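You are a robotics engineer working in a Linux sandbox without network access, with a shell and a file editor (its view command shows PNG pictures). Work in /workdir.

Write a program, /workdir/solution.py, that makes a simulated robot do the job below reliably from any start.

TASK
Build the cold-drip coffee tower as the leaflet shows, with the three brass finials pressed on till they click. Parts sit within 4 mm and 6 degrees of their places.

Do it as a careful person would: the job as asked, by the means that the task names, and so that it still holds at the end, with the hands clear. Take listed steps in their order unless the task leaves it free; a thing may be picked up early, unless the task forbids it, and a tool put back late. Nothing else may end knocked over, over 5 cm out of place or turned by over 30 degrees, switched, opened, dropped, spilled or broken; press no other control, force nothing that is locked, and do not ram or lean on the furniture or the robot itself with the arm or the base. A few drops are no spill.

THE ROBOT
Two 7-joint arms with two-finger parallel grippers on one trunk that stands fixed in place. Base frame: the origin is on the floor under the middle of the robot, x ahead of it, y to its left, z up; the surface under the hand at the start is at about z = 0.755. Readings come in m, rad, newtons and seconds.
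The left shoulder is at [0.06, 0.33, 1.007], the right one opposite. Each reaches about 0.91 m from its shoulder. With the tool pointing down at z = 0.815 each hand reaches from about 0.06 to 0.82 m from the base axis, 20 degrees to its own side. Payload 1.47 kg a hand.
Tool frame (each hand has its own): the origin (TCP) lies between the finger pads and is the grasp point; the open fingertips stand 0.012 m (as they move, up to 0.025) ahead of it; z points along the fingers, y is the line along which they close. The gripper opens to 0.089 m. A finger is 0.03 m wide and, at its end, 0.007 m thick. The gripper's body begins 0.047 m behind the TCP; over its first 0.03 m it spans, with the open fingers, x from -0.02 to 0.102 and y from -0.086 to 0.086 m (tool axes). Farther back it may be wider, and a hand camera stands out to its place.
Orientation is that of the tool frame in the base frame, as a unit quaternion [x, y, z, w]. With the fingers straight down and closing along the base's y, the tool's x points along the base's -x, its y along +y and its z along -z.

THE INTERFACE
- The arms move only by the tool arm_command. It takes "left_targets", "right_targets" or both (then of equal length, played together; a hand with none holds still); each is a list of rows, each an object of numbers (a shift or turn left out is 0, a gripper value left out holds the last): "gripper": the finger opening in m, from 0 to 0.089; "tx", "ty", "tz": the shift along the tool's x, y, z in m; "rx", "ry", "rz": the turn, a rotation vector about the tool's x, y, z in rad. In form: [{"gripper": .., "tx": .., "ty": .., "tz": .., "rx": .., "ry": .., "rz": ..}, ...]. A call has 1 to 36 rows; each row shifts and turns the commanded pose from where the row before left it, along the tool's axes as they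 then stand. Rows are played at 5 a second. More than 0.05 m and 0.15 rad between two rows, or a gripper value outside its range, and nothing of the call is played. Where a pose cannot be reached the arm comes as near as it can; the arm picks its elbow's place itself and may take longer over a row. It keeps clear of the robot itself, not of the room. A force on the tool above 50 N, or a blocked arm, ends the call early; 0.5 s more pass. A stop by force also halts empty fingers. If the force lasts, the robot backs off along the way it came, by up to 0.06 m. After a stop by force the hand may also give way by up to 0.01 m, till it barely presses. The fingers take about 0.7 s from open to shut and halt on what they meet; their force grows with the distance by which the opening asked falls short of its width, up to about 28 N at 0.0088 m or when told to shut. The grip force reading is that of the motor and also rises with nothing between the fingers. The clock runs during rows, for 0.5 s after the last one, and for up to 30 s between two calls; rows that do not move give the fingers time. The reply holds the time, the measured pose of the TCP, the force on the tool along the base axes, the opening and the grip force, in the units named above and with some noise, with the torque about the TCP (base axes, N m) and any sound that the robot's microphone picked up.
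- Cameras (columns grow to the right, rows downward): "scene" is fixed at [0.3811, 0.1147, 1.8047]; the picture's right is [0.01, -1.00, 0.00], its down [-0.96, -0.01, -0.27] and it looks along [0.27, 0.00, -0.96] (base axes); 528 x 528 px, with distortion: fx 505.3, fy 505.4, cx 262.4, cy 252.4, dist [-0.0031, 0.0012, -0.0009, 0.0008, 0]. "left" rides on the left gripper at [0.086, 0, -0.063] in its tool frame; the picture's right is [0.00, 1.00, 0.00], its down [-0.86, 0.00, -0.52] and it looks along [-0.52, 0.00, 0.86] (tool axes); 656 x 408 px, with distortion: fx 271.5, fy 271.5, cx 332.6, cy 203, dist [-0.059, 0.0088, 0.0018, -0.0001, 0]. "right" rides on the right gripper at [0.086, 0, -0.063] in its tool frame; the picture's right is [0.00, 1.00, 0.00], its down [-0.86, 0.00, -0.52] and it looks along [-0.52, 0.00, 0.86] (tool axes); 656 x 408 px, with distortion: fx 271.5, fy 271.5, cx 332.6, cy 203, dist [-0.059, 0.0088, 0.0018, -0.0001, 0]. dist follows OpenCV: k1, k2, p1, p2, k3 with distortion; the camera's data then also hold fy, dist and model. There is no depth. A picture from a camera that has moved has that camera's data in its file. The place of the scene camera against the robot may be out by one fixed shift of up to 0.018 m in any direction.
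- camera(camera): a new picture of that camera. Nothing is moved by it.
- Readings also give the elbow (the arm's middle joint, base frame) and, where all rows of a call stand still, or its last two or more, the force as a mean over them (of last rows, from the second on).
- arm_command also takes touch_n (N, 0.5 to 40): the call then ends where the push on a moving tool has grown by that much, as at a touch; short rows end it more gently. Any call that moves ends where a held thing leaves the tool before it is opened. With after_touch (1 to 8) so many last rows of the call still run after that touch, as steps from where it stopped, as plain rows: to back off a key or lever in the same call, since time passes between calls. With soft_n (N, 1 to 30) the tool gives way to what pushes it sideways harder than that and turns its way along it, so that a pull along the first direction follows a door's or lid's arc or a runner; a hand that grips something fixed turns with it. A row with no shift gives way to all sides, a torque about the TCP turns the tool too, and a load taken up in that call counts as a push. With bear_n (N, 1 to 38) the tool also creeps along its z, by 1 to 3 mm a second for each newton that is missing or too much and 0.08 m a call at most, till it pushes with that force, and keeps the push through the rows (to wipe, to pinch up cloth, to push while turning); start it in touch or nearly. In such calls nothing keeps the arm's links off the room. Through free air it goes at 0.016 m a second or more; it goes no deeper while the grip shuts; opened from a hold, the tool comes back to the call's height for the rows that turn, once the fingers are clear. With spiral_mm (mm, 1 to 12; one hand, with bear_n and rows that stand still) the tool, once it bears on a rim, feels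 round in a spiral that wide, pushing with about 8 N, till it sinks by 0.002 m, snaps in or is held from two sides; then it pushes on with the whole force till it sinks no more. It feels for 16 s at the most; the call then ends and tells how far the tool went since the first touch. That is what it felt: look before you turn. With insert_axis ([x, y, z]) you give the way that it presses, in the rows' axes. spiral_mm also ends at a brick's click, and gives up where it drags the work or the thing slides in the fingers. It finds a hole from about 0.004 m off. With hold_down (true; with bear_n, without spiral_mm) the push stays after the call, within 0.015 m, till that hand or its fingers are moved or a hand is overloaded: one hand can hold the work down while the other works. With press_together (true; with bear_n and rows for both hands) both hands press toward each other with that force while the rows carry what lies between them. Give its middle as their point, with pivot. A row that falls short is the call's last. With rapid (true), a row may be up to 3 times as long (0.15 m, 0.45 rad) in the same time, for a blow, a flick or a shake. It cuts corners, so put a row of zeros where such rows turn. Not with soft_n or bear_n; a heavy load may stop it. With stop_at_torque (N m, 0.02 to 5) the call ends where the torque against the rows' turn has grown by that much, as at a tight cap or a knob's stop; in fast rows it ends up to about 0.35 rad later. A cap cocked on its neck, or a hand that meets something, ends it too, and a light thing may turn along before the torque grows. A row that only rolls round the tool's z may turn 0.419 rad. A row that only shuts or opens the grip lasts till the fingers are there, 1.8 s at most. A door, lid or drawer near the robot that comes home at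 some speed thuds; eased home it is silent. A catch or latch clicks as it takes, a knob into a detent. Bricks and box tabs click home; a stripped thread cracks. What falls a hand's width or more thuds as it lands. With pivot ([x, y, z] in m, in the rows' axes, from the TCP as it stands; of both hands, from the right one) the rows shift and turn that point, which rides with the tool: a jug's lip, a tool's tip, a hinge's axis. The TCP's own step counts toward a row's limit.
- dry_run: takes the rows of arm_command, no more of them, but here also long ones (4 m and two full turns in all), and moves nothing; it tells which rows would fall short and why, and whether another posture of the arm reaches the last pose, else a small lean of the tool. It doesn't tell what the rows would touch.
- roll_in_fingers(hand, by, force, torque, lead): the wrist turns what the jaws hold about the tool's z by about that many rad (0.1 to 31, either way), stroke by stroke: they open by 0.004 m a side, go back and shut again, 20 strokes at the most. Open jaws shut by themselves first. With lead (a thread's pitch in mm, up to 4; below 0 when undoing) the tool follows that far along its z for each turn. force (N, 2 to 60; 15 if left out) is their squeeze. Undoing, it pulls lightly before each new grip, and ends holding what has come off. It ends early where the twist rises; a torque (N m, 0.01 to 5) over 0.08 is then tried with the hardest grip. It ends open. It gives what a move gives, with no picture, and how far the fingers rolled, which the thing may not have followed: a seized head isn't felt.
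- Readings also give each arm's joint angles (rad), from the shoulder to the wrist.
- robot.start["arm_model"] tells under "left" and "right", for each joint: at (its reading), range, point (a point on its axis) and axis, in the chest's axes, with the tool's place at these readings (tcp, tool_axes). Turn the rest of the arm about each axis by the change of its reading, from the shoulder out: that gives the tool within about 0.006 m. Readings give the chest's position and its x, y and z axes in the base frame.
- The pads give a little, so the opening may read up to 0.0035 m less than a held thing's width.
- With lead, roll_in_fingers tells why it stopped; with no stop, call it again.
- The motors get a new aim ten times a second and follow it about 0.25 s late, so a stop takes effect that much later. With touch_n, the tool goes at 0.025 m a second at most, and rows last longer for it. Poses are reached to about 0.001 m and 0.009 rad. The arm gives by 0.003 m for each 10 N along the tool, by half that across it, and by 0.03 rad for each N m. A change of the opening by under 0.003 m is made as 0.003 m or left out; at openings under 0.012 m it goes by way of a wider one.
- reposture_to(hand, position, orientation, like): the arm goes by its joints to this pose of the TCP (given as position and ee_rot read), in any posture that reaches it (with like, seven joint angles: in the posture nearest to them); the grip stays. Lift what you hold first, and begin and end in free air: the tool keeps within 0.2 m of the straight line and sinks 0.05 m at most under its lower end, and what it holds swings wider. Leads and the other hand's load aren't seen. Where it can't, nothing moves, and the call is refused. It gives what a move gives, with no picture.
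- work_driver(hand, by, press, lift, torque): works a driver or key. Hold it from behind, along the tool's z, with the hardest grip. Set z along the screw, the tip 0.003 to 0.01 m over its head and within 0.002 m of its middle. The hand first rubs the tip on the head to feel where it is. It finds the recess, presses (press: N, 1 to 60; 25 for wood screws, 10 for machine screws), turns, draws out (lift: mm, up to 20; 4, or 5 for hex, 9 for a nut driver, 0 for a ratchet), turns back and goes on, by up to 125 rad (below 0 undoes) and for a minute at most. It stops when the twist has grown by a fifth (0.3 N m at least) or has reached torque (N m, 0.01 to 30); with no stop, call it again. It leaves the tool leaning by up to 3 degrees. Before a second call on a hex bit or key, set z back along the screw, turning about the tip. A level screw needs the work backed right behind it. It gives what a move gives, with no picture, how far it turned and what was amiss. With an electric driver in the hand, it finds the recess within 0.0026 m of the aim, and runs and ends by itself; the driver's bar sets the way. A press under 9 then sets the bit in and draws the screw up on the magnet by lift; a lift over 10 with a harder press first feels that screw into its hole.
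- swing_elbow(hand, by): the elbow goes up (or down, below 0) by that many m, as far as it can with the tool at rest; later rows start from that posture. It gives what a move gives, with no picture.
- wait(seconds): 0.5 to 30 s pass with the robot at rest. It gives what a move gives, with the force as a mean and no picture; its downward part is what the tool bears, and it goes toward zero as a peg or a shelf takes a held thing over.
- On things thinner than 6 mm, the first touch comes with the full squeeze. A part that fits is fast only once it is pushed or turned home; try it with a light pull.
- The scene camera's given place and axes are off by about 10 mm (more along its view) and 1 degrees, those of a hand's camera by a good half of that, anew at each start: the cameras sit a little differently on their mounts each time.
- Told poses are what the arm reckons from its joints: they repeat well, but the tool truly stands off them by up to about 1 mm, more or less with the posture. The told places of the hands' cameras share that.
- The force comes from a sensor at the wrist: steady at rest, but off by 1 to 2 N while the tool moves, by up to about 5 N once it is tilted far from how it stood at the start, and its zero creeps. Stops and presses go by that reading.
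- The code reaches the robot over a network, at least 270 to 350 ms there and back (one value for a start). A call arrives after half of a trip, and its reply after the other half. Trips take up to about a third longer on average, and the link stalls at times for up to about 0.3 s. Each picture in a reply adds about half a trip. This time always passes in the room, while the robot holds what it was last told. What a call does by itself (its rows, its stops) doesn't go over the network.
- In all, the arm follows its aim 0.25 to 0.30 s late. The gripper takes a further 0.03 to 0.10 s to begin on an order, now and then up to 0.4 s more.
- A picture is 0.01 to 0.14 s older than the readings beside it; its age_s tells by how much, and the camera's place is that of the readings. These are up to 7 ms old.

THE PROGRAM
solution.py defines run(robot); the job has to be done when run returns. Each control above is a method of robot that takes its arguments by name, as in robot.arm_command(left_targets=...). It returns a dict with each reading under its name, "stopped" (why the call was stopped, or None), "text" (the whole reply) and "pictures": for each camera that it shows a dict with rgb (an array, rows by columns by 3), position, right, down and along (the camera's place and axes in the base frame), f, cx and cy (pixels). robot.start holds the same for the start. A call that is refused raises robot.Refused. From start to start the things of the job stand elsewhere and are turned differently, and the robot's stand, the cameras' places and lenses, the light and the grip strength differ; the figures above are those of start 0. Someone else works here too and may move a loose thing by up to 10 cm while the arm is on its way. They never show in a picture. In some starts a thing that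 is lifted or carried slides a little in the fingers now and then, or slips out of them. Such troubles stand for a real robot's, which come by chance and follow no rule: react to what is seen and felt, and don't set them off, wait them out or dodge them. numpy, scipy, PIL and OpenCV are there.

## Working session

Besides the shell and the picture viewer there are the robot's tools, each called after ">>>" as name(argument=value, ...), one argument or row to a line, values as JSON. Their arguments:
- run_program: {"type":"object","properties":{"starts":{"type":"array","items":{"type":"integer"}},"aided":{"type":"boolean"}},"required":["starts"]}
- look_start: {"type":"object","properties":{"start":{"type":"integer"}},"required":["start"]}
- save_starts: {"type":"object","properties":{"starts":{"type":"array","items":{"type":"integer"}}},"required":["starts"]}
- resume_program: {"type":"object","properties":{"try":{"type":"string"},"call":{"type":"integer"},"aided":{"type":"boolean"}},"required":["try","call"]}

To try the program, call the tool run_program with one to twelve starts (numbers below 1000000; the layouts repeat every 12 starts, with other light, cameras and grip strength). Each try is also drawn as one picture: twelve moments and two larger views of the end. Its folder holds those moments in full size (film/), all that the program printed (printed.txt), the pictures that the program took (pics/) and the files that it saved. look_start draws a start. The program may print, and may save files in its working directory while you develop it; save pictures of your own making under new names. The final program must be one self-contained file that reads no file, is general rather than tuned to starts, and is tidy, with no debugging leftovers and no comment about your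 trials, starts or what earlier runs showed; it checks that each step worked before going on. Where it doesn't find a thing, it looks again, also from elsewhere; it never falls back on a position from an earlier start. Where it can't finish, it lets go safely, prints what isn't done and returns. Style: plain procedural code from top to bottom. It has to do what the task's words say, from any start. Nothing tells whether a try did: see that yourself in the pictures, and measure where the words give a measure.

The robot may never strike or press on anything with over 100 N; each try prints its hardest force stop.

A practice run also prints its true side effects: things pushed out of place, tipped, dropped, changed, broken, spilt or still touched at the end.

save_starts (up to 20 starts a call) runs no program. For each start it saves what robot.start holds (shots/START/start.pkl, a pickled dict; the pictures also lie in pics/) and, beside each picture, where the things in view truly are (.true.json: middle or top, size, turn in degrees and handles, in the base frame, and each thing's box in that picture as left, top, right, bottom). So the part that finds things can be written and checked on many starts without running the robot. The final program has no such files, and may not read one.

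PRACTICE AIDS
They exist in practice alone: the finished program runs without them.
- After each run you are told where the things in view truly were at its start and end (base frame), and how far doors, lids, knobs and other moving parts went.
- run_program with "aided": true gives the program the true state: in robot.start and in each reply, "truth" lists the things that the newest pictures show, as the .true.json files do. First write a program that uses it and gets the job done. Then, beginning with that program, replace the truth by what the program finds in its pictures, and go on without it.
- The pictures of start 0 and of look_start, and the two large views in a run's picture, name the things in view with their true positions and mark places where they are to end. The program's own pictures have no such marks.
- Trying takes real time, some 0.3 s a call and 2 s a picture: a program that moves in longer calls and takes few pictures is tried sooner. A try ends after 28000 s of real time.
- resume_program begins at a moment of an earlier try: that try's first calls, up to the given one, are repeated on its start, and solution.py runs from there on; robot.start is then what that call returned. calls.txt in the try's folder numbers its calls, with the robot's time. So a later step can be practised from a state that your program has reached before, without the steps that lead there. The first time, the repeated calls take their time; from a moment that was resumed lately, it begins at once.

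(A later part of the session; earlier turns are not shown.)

View /workdir/runs/017_start1211/film.png

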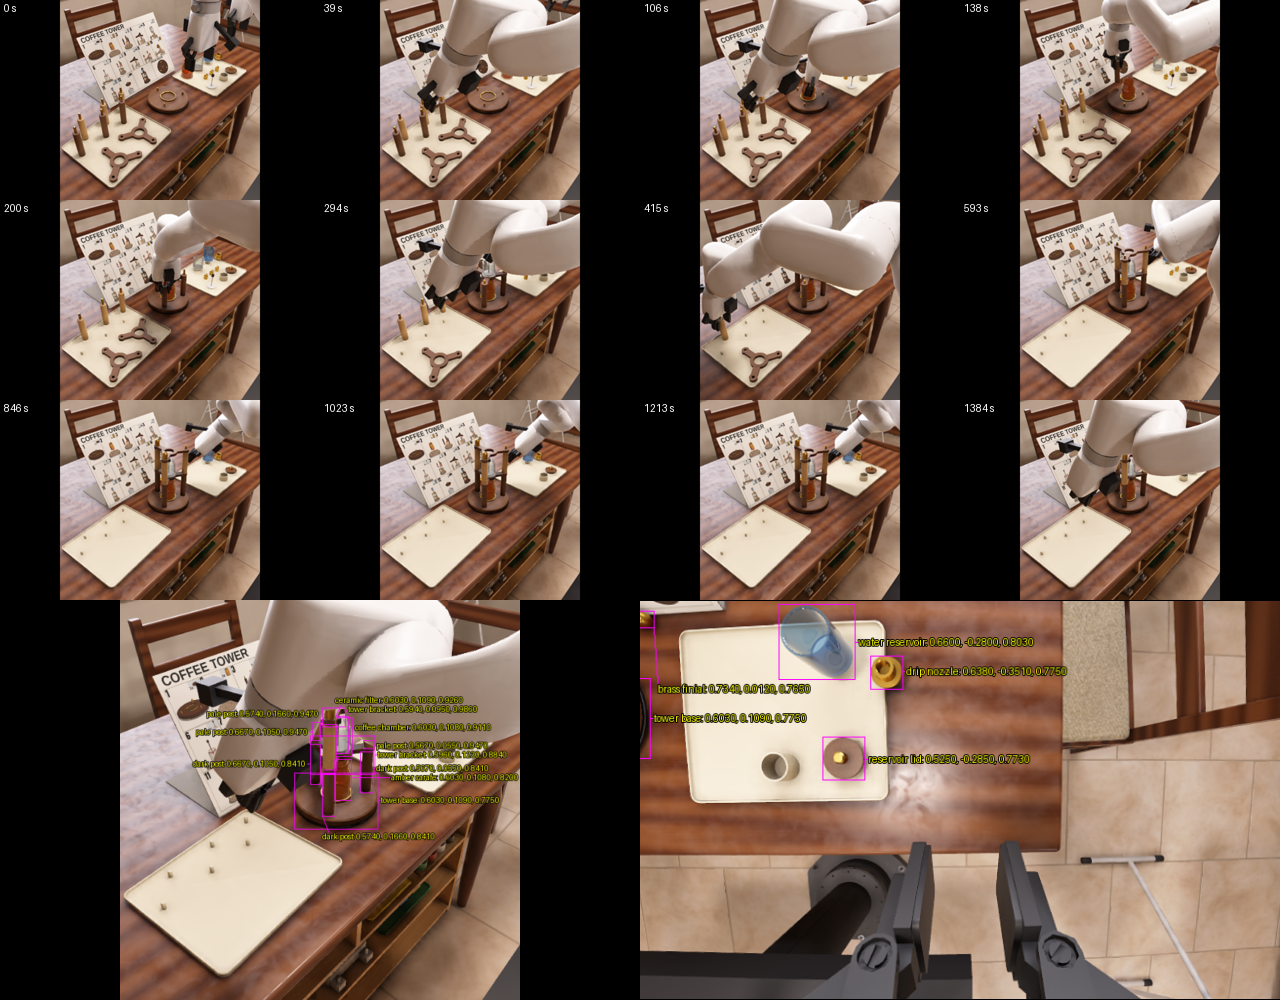

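```bash
cd /workdir && md5sum solution.py /tmp/solution_v5.py && wc -l solution.py src/*.py && ls dev && ls
```

```text
6acb384da44f8a0b26d048eff507fe46  solution.py
6acb384da44f8a0b26d048eff507fe46  /tmp/solution_v5.py
  1512 solution.py
   216 src/a_geometry.py
   410 src/b_motion.py
   205 src/c_vision.py
   258 src/d_find.py
   423 src/e_task.py
  3024 total
aided1.py
ba0.py
build.sh
c1.py
cal.py
col.py
common.py
drops.py
e1.py
e2.py
f1.py
fing.py
fing2.py
g1.py
hough.py
l1.py
lib0.py
meas.py
mkresume.py
mock.py
mock2.py
mounts.pkl
mounts_f.pkl
p1.py
p2.py
p3.py
p4.py
p5.py
plan1.py
prof.py
q1.py
q2.py
q3.py
q4.py
q5.py
q6.py
r1.py
r2.py
r3.py
resume.py
s1.py
s10.py
s11.py
s2.py
s3.py
s4.py
s5.py
s6.py
s7.py
s8.py
s9.py
show.py
sub.py
t1.py
t2.py
t3.py
t4.py
t5.py
trace.py
truthlib.py
v1.py
v10.py
v11.py
v12.py
v13.py
v14.py
v2.py
v3.py
v4.py
v5.py
v6.py
v7.py
v8.py
v9.py
v9r.py
view.py
vlib.py
z1.py
__pycache__
dev
pics
runs
shots
solution.py
src
src_v1
src_v2
src_v3
src_v4
src_v5
start0
v
```

```bash
cd /workdir && ls runs | tail -30; ls runs/017_start1211; cat runs/017_start1211/printed.txt; cat src/e_task.py
```

```text
014_start233
014_start234
014_start235
014_start236
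014_start238
015_start234
016_start300
016_start301
016_start302
016_start303
016_start304
016_start305
016_start306
016_start307
016_start308
016_start309
016_start310
016_start311
017_start1200
017_start1201
017_start1202
017_start1203
017_start1204
017_start1205
017_start1206
017_start1207
017_start1208
017_start1209
017_start1210
017_start1211
calls.txt
film
film.png
pics
printed.txt
solution.py
Not done: placing the finial, nozzle, reservoir, lid.


# ---------------------------------------------------------------- taking stock

# The leaflet's steps: the part, its places on the base, the height of its foot and how deep it goes on or in; in mm.
CENTRE = [(0, 0)]
STEPS = [("carafe", CENTRE, 24, 5), ("dark post", PINS, 24, 16), ("bracket", CENTRE, 124, 24), ("chamber", CENTRE, 122, 12),
         ("filter", CENTRE, 138, 52), ("pale post", PINS, 134, 14), ("bracket", CENTRE, 226, 24), ("finial", PINS, 236, 14),
         ("nozzle", CENTRE, 214, 22), ("reservoir", CENTRE, 241, 14), ("lid", CENTRE, 320, 6)]
PARTS = [kind for kind, places, _, _ in STEPS for _ in places]
SETTING = ["tray", "tray", "base", "leaflet"]
HOLDERS = {"dark post": "peg", "pale post": "peg", "reservoir": "collar"}
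TOWER = []
# Places all over the table's part within reach and all round a place, and the left hand's stances for viewing the table.
AHEAD = np.array([0.6, 0.0, TABLE])
WORKTOP, AROUND, NEARBY = AHEAD + grid(50, 250, 650, 0), grid(50, 150, 150, 0), grid(50, 50, 50, 0)
LOOKOUTS = np.array([(0.45, 0.45, 1.05, 0, 25), (0.6, 0.55, 1.02, -15, 35), (0.62, 0.42, 1.03, 20, 25),
                     (0.6, 0.2, 1.0, -70, 15), (0.58, 0.06, 0.95, -25, 20), (0.54, 0.18, 1.06, -55, 50)]) * (1, 1, 1, DEG, DEG)


def among(thing, things):
    return any(thing is other for other in things)


def forget(thing):
    THINGS[:] = [other for other in THINGS if other is not thing]


def loose(kind):
    return [thing for thing in of_kind(kind) if not among(thing, TOWER)]


def lacking(kinds):
    return [kind for k, kind in enumerate(kinds) if kinds[:k].count(kind) >= len(of_kind(kind))]


def look(hand):
    return make_view(hand, RIG["robot"].camera(camera=hand)["pictures"][hand], tool(hand), float(reading(hand, "width")))


def tour(back=0.0):
    """Views of the whole worktop from those lookouts, drawn back by some way, that are free."""
    views = []
    for hand, side in zip(HANDS, (1, -1)):
        make_way_for(hand)
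        for stance in LOOKOUTS * (1, side, 1, side, 1) + (-back, 0, back, 0, 0):
            if room(hand, stance, hand_boxes(OPEN), obstacles()) > 0.03 and travel(hand, stance):
                views.append(look(hand))
        park(hand)
    return views


def views_round(place):
    """Views of a place from three sides."""
    hand, views = HANDS[int(place[1] < 0)], []
    make_way_for(hand)
    for third in THIRDS:
        over = place + 0.08 * level(outward(hand, place) + math.pi + third)
        for height in max(0.1, 0.93 - place[2]) + np.arange(4) * 0.06:
            stances = [np.array([*(over + height * UP - level(heading) * (0.05 + height * math.tan(tilt - 25 * DEG))), heading, tilt])
                       for tilt in np.array([10, 25, 40]) * DEG for heading in headings(hand, place)[::2]]
            cost, stance = best_stance(hand, stances, reading(hand, "width") + 0.02, 0, obstacles())
            if cost < 1.2:
                views += [look(hand)] if travel(hand, stance) else []
                break
    return views


def pick_out(views, tiles, likeliest, least):
    """Finds lacking parts round some places; a doubtful find gets a closer look."""
    for part in recognise(views, lacking(PARTS), tiles, likeliest, least - 0.06, PARTS):
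        if part["agreement"] < 0.5:
            spot = middle_of(part)
            closer = views_round(spot)
            forget(part)
            recognise(closer, [part["kind"]], spot + NEARBY, spot, least, PARTS)


def seek(place):
    """Looks for the parts that are lacking: round a place, all over the worktop and on the tower's brackets."""
    place = np.r_[place[:2], TABLE]
    views = views_round(place)
    for part in [part for kind in set(PARTS) for part in loose(kind)]:
        near = showing(views, part)
        if outline_match(near, part, THINGS)[1][0] > 150 and traced(part, near) < 0.2:
            forget(part)
    pick_out(views, place + AROUND, place, 0.36)
    if lacking(PARTS):
        views += tour()
        pick_out(views, WORKTOP, place, 0.31)
    for deck in [middle_of(thing) + 0.02 * UP for thing in TOWER[::-1] if thing["kind"] == "bracket"]:
        if lacking(PARTS):
            pick_out(views_round(deck), deck + NEARBY, place, 0.42)
    if lacking(PARTS):
        pick_out(views + tour(0.05), WORKTOP, place, 0.26)


def survey():
    """Finds all things, and with them the cameras' mounts; tells whether all parts are there."""
    views = tour()
    fingers = [sight_fingers([view for view in views if view["hand"] == hand]) for hand in HANDS]
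    for least, back in ((0.5, None), (0.41, None), (0.38, 0.05)):
        views += tour(back) if back else []
        recognise(views, lacking(SETTING), WORKTOP, AHEAD, 0.38)
        recognise(views, lacking(PARTS + ["holder"]), WORKTOP, AHEAD, least, ["nozzle"])
        sharp = [thing for thing in THINGS if thing["kind"] not in ("tray", "leaflet")]
        fit(fingers * 3 + [(view, thing, THINGS) for thing in sharp for view in views],
            [([thing], give((3, 3, 0.2 + leaning(thing)), (0, 0, 3))) for thing in sharp], (3, 3, 2, 2, 2), MOUNT_GIVE)
        if not lacking(SETTING + PARTS + ["holder"]):
            break
    if lacking(PARTS):
        seek(AHEAD)
    TOWER[:] = of_kind("base")
    THINGS.extend([{"kind": HOLDERS[thing["kind"]], "pose": thing["pose"]} for thing in THINGS
                   if thing["kind"] in HOLDERS and not leaning(thing)])
    return not lacking(["base"] + PARTS)


def move_tower(move, *along_with_it):
    for thing in (*TOWER, *along_with_it):
        thing["pose"] = move @ thing["pose"]


def tower_offset(views):
    """That one of some small shifts and turns of the whole tower with which it fits the views best."""
    centre, shifts, best = TOWER[0]["pose"][:3, 3], grid(1, 8, 8, 0), (-math.inf,)
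    for yaw in np.arange(-8, 9, 2) * DEG:
        turn = pose(centre, yaw * UP) @ pose(-centre)
        tower = [{"kind": thing["kind"], "pose": turn @ thing["pose"]} for thing in TOWER]
        others = tower + [thing for thing in THINGS if not among(thing, TOWER)]
        matched, shown = np.sum([outline_match(views, thing, others, shifts, 150) for thing in tower], axis=0)
        merit = (matched - CLUTTER * shown) / shown.max() - 3 * np.linalg.norm(shifts, axis=1) - 0.5 * abs(yaw)
        best = max(best, (merit.max(), shifted(turn, shifts[merit.argmax()])), key=lambda pair: pair[0])
    return best[1]


def seek_tower():
    """Finds the base anew; all that stands on it has moved with it."""
    base, views = TOWER[0], views_round(TOWER[0]["pose"][:3, 3])
    found = standing_candidates("base", views, base["pose"][:3, 3] + AROUND, 4)
    best = max(found, key=lambda thing: thing["agreement"], default=None)
    if best and best["agreement"] > max(0.3, agreement(base, views)):
        yaw = nearest_turn(azimuth(best["pose"][:3, 0]), azimuth(base["pose"][:3, 0]), THIRDS[1])
        move_tower(pose(best["pose"][:3, 3], yaw * UP) @ inverse(base["pose"]))
    move_tower(tower_offset(views))


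# ---------------------------------------------------------------- measuring at close range

def relocate(part, view, reach, least):
    """Corrects the pose of a resting part within a reach in mm; tells whether the view shows it well enough."""
    home_in(part, [view], THINGS, grid(1, reach, reach, 0), grid(3, 0, 0, 3 * (leaning(part) or part["kind"] == "bracket")) / MM)
    fit([(view, part, THINGS)], [([part], give((3, 3, 0.1), (0, 0, 3)))], (3, 3, 2, 2))
    return traced(part, [view]) > least


def measure_grip(hand, part, view):
    """Finds where a held part is; it may have slid down between the fingers and, if it was taken leaning, swung."""
    heading, best = aimed(hand)[3], (-math.inf,)
    slides = apply(pose(-0.012 * UP, heading * UP), grid(0.5, 4, 0, 15))
    for swing in range(-12, 13, 3) if part["may swing"] else (0,):
        part["pose"] = tool(hand) @ pose(turn=(0, swing * DEG, 0)) @ part["grip"]
        matched, shown = outline_match([view], part, THINGS, slides)
        merit = (matched - CLUTTER * shown) / shown.max() - 2 * np.linalg.norm(slides * (3, 3, 1), axis=1) - 0.002 * abs(swing)
        best = max(best, (merit.max(), shifted(part["pose"], slides[merit.argmax()])), key=lambda pair: pair[0])
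    part["pose"] = best[1]
    play_in_grip = give((0.8, 0.3, 3), (0.2, 4 if part["may swing"] else 1.5, 0.2), heading, (tool(hand) - part["pose"])[:3, 3])
    fit([(view, part, THINGS)], [([part], play_in_grip)], (5, 4, 3, 3, 2, 2))
    part["grip"] = inverse(tool(hand)) @ part["pose"]


def measure_tower(view, seat):
    """Corrects the pose of the tower and a seat on it; tells whether the view shows the tower there."""
    near = [thing for thing in TOWER if points_of(thing)[:, 2].max() > seat["pose"][2, 3] - 0.11]
    fit([(view, thing, THINGS) for thing in near], [(TOWER + [seat], give((0.7, 0.7, 0.05), (0, 0, 0.4)))], (5, 4, 3, 2, 2))
    matched, shown = np.sum([outline_match([view], thing, THINGS) for thing in TOWER], axis=0)[:, 0]
    return matched > 0.22 * shown


def sits(hand, part, seat):
    """Looks whether a part sits straight in its seat; a crooked one stays loose, one that is not there is forgotten."""
    views = [look(hand)]
    for again, least in ((False, 0.42), (True, 0.33)):
        views += views_round(seat["pose"][:3, 3]) if again else []
        part["pose"] = seat["pose"]
        home_in(part, views, THINGS, grid(1, 5, 5, 0))
        fit([(view, part, THINGS) for view in views], [([part], give((2, 2, 1.5), (1, 1, 1)))], (5, 4, 3, 2, 2))
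        seen, off = traced(part, views) > least, part["pose"][:3, 3] - seat["pose"][:3, 3]
        if seen and math.hypot(*off[:2]) < 0.0035 and off[2] < max(0.004, seat["depth"] / 2) and tilt_of(part["pose"]) < 4.5 * DEG:
            part["pose"] = seat["pose"]
            return True
    if not seen:
        forget(part)
    return False


# ---------------------------------------------------------------- handling parts

# The leans, in degrees and the best first, at which a part may be set down to come to rest in a handier pose.
SET_DOWN = {"carafe": (10, 90), "dark post": (0, 90), "pale post": (0, 90), "bracket": (0,), "chamber": (5, 90), "filter": (15, 104),
            "finial": (15, 90), "nozzle": (66, 114), "reservoir": (90,), "lid": (20, 50)}
HARDEST_PUSH = 43
NUDGES = np.array([(0, 0), (0, 0), (1.5, 0), (-1.5, 0), (0, 1.5), (0, -1.5)]) * MM


def holds(hand, part):
    return abs(reading(hand, "width") - part["hold"][0] * MM) < 0.0045 and reading(hand, "finger_force") > 5


def let_go(hand, part):
    """Opens the fingers a little and lifts them over the part."""
    width, gripping = part["hold"][0] * MM, reading(hand, "finger_force") > 5
    top = points_of({**part, "pose": tool(hand) @ part["grip"]} if gripping else part)[:, 2].max()
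    tips = apply(tool(hand), finger_corners(width))[:, 2].min()
    set_fingers(hand, max(width + 0.009, reading(hand, "width") + 0.009 * gripping))
    glide(hand, [raised(aimed(hand), max(0, top + 0.02 - tips))], step=0.015, settle=3)


def pick_up(plan, least):
    """Takes a part, looking at it from above and again between the fingers; tells whether it is held."""
    part, hand, hold, (_, _, _, heading, tilt) = (plan[key] for key in ("part", "hand", "hold", "pick"))
    part.update({"hold": hold, "may swing": leaning(part), "grip": inverse(tool_pose(plan["pick"])) @ part["pose"]})
    if not (travel(hand, raised(plan["pick"], ABOVE), plan["opening"]) and relocate(part, look(hand), 7, least)):
        return False
    pick = grasp(part, hold, aligned(part, heading), tilt)
    glide(hand, [raised(pick, ABOVE - 0.01), pick], step=0.005, settle=3, touch_n=6)
    if tool(hand)[2, 3] > pick[2] + 0.004 or not relocate(part, look(hand), 3, least):
        return False
    pick = grasp(part, hold, aligned(part, heading), tilt)
    if level_distance(pick, aimed(hand)) > 0.0008:
        glide(hand, [np.r_[pick[:2], aimed(hand)[2], pick[3:]]])
    set_fingers(hand, hold[0] * MM - 0.01)
    part["grip"] = pose(apply(inverse(tool(hand)), pick[:3]) * (1, 0, 1)) @ inverse(tool_pose(pick)) @ squeezed(part, hold, pick[3])
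    return holds(hand, part) and glide(hand, [raised(aimed(hand), 0.025)], step=0.009) and holds(hand, part)


def draw_in(hand, part):
    """Carries a part that was taken near the table's edge low over a tray, from where it could not roll off."""
    at, margin = middle_of(part), margin_for(hand, reading(hand, "width"), part)
    tray = min(of_kind("tray"), key=lambda tray: level_distance(middle_of(tray), at), default=None)
    if tray and at[0] < middle_of(tray)[0] - 0.08:
        inside = apply(tray["pose"], np.clip(apply(inverse(tray["pose"]), at), (-0.04, -0.09, -1), (0.04, 0.09, 1)))
        for goal in (raised(aimed(hand) + np.r_[inside - at, 0, 0], lift) for lift in (0.015, 0.04, 0.07)):
            if margin(goal) > 0.02 and strain(hand, goal) < 0.9:
                travel(hand, goal, load=part)
                break
    return holds(hand, part)


def lower(hand, part, seat, heading):
    """Carries a held part over a seat and lowers it till it bears on it; tells whether it got down that far."""
    depth = seat["depth"]
    for missed, nudge in enumerate(NUDGES):
        arrived = travel(hand, raised(holding_over(part, seat["pose"], heading), depth + HOVER), load=part)
        if not holds(hand, part):
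            return False
        if not arrived:
            continue
        view = look(hand)
        measure_grip(hand, part, view)
        if seat.get("on tower") and missed == 1:
            move_tower(tower_offset([view]), seat)
        if seat.get("on tower") and not measure_tower(view, seat):
            return False
        place = holding_over(part, shifted(seat["pose"], [*nudge, 0]), heading)
        touched = not glide(hand, [raised(place, depth + 0.012), raised(place, -0.01)], step=0.003, settle=0, touch_n=4)
        if not holds(hand, part):
            return False
        if depth == 0 or touched and tool(hand)[2, 3] - place[2] < min(0.6 * depth, 0.007):
            return True
        glide(hand, [np.r_[aimed(hand)[:2], place[2] + depth + 0.012, aimed(hand)[3:]]], step=0.008)
    return False


def put_back(hand, part, home, heading):
    """Sets a held part down where it was taken or, failing that, on whatever lies below it."""
    if not lower(hand, part, {"pose": home, "depth": 0.014}, heading) and holds(hand, part):
        glide(hand, [raised(aimed(hand), TRAY_FLOOR - aimed(hand)[2])], step=0.005, settle=0, touch_n=4)
    part["pose"] = tool(hand) @ part["grip"]
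    let_go(hand, part)


def free_spots(part, cost):
    """A few roomy places on the trays, as seats on which to set the part down."""
    places = np.array([apply(tray["pose"], shift) for tray in of_kind("tray") for shift in grid(20, 80, 100, 0)]).reshape(-1, 3)
    clearances = np.minimum(cKDTree(obstacles(part)[:, :2]).query(places[:, :2])[0], 0.07)
    kept = []
    for index in np.argsort(0.05 * np.linalg.norm(places - middle_of(part), axis=1) - clearances):
        if len(kept) < 5 and all(level_distance(places[index], places[other]) > 0.05 for other in kept):
            kept.append(index)
    return [{**resting(part["kind"], np.r_[places[index, :2], TRAY_FLOOR], lean * DEG), "depth": 0,
             "cost": cost + 3 * rank + 200 * max(0, SHAPES[part["kind"]]["reach"] * math.sin(lean * DEG) - clearances[index])}
            for rank, lean in enumerate(SET_DOWN[part["kind"]]) for index in kept]


def choose(kind, seat, attempt):
    """The plan for bringing the handiest part of a kind to the seat or, if all are awkward, to a free spot."""
    best, parts = (25, None), sorted(loose(kind), key=lambda part: level_distance(middle_of(part), seat["pose"][:3, 3]))
    for part in parts:
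        cost, plan = plan_transfer(part, [seat], False, best[0] - 0.1)
        best = (cost, plan) if plan else best
    for part in parts if of_kind("tray") else ():
        detour = (2.5 if leaning(part) else 10) + 0.5 * attempt
        if best[0] > detour + 1.5:
            best = cheapest(best, plan_transfer(part, free_spots(part, detour), True, best[0]))
    return best[1]


def install(kind, offset, depth):
    """Brings a part of a kind to its seat, given from the tower's base; returns the part once it sits there."""
    for attempt in range(10):
        seat = {"pose": TOWER[0]["pose"] @ pose(offset), "depth": depth, "cost": 0, "on tower": True}
        plan = choose(kind, seat, attempt)
        if not plan:
            places = [middle_of(part) for part in loose(kind)] + [seat["pose"][:3, 3]]
            THINGS[:] = [thing for thing in THINGS if not among(thing, loose(kind))]
            seek(places[0])
            continue
        part, hand = plan["part"], plan["hand"]
        last_seen = middle_of(part)
        make_way_for(hand)
        if pick_up(plan, max(0.15, 0.25 - 0.02 * attempt)):
            home = part["pose"]
            if draw_in(hand, part) and not lower(hand, part, plan["goal"], plan["place"][3]) and holds(hand, part):
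                put_back(hand, part, home, plan["pick"][3])
                seek_tower()
                forget(part)
                seek(middle_of(part))
                continue
            last_seen = (tool(hand) @ part["grip"])[:3, 3]
        let_go(hand, part)
        if level_distance(last_seen, seat["pose"][:3, 3]) > 0.02:
            forget(part)
        elif sits(hand, part, seat):
            TOWER.append(part)
            return part
        if not among(part, THINGS):
            travel(hand, raised(aimed(hand), max(0, 0.92 - aimed(hand)[2])))
            seek(last_seen)
    return None


def pressing_stance(finial, heading, tilt):
    """The stance that has the shut fingertips on a finial's top: their face or, if they lean, its lowest edge."""
    top = apply(finial["pose"], SHAPES["finial"]["height"] * UP)
    back = (0.0075 if tilt < 15 * DEG else 0.0145, 0, -fingertip(0))
    return np.array([*apply(tool_pose([*top, heading, tilt]), back), heading, tilt])


def plan_press(finial):
    place, points, plans = finial["pose"][:3, 3], obstacles(finial), []
    for hand in HANDS:
        for tilt in np.arange(0, 49, 6) * DEG:
            stances = [pressing_stance(finial, heading, tilt) for heading in headings(hand, place)]
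            cost, stance = best_stance(hand, stances, 0, HOVER, points)
            plans.append((cost + 2 * tilt ** 2 + 2 * np.linalg.norm(aimed(hand)[:3] - place), hand, stance))
    return cheapest(*plans)[1:]


def push_down(hand):
    """Pushes down from a touch, harder each time, till a click comes; the hardest pushes are short, as the arm will not keep them up."""
    touching, unloaded = aimed(hand), reading(hand, "contact_force")[2]
    for depth in np.arange(4, 65, 4) * MM:
        kept = min(depth, 0.024)
        if not glide(hand, [raised(touching, -by) for by in (depth, depth, kept)], step=0.045, pressing=True):
            return
        next_push = (reading(hand, "contact_force")[2] - unloaded) * (depth + 0.004) / kept
        if RIG["clicked"] or next_push > HARDEST_PUSH or tool(hand)[2, 3] < touching[2] - 0.006:
            break
    glide(hand, [touching], step=0.008, pressing=True)


def press_home(finial):
    """Presses on a finial till it clicks; tells whether it did."""
    for _ in range(4):
        if RIG["clicked"]:
            break
        hand, stance = plan_press(finial)
        make_way_for(hand)
        if travel(hand, raised(stance, HOVER), 0.0):
            measure_tower(look(hand), {"pose": finial["pose"]})
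            stance = pressing_stance(finial, *stance[3:])
            if not glide(hand, [raised(stance, 0.015), raised(stance, -0.006)], step=0.003, settle=0, touch_n=3):
                push_down(hand)
            glide(hand, [raised(stance, HOVER)], step=0.01)
    return RIG["clicked"]


# ---------------------------------------------------------------- the job

def build():
    """Goes through the leaflet's steps; returns what is left undone."""
    if not survey():
        return "no step, as these were not found: " + ", ".join(lacking(["base"] + PARTS))
    for number, (kind, places, height, depth) in enumerate(STEPS):
        offsets = [np.array([*place, height]) * MM for place in places]
        leftward = sum(middle_of(part)[1] - middle_of(TOWER[0])[1] for part in loose(kind))
        shoulder = SHOULDER["left" if leftward > 0 else "right"]
        for offset in sorted(offsets, key=lambda offset: -level_distance(apply(TOWER[0]["pose"], offset), shoulder)):
            RIG["clicked"] = False
            part = install(kind, offset, depth * MM)
            later = "".join(", " + step[0] for step in STEPS[number + 1:])
            if part is None:
                return "placing the " + kind + later
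            if kind == "finial" and not press_home(part):
                return "pressing a finial till it clicks" + later
    return None


def run(robot):
    RIG.update(robot=robot, now=robot.start, clicked=False)
    THINGS.clear()
    for hand in HANDS:
        picture = robot.start["pictures"][hand]
        eye = pose(picture["position"], Rotation.from_matrix(np.transpose([picture[axis] for axis in ("right", "down", "along")])).as_rotvec())
        RIG[hand] = {"mount": inverse(tool(hand)) @ eye}
    for hand in HANDS:
        reposture(hand)
        set_fingers(hand, OPEN)
    undone = build()
    for hand in HANDS:
        park(hand)
    print("Not done: " + undone + "." if undone else "The tower is built and its three finials have clicked.")
```

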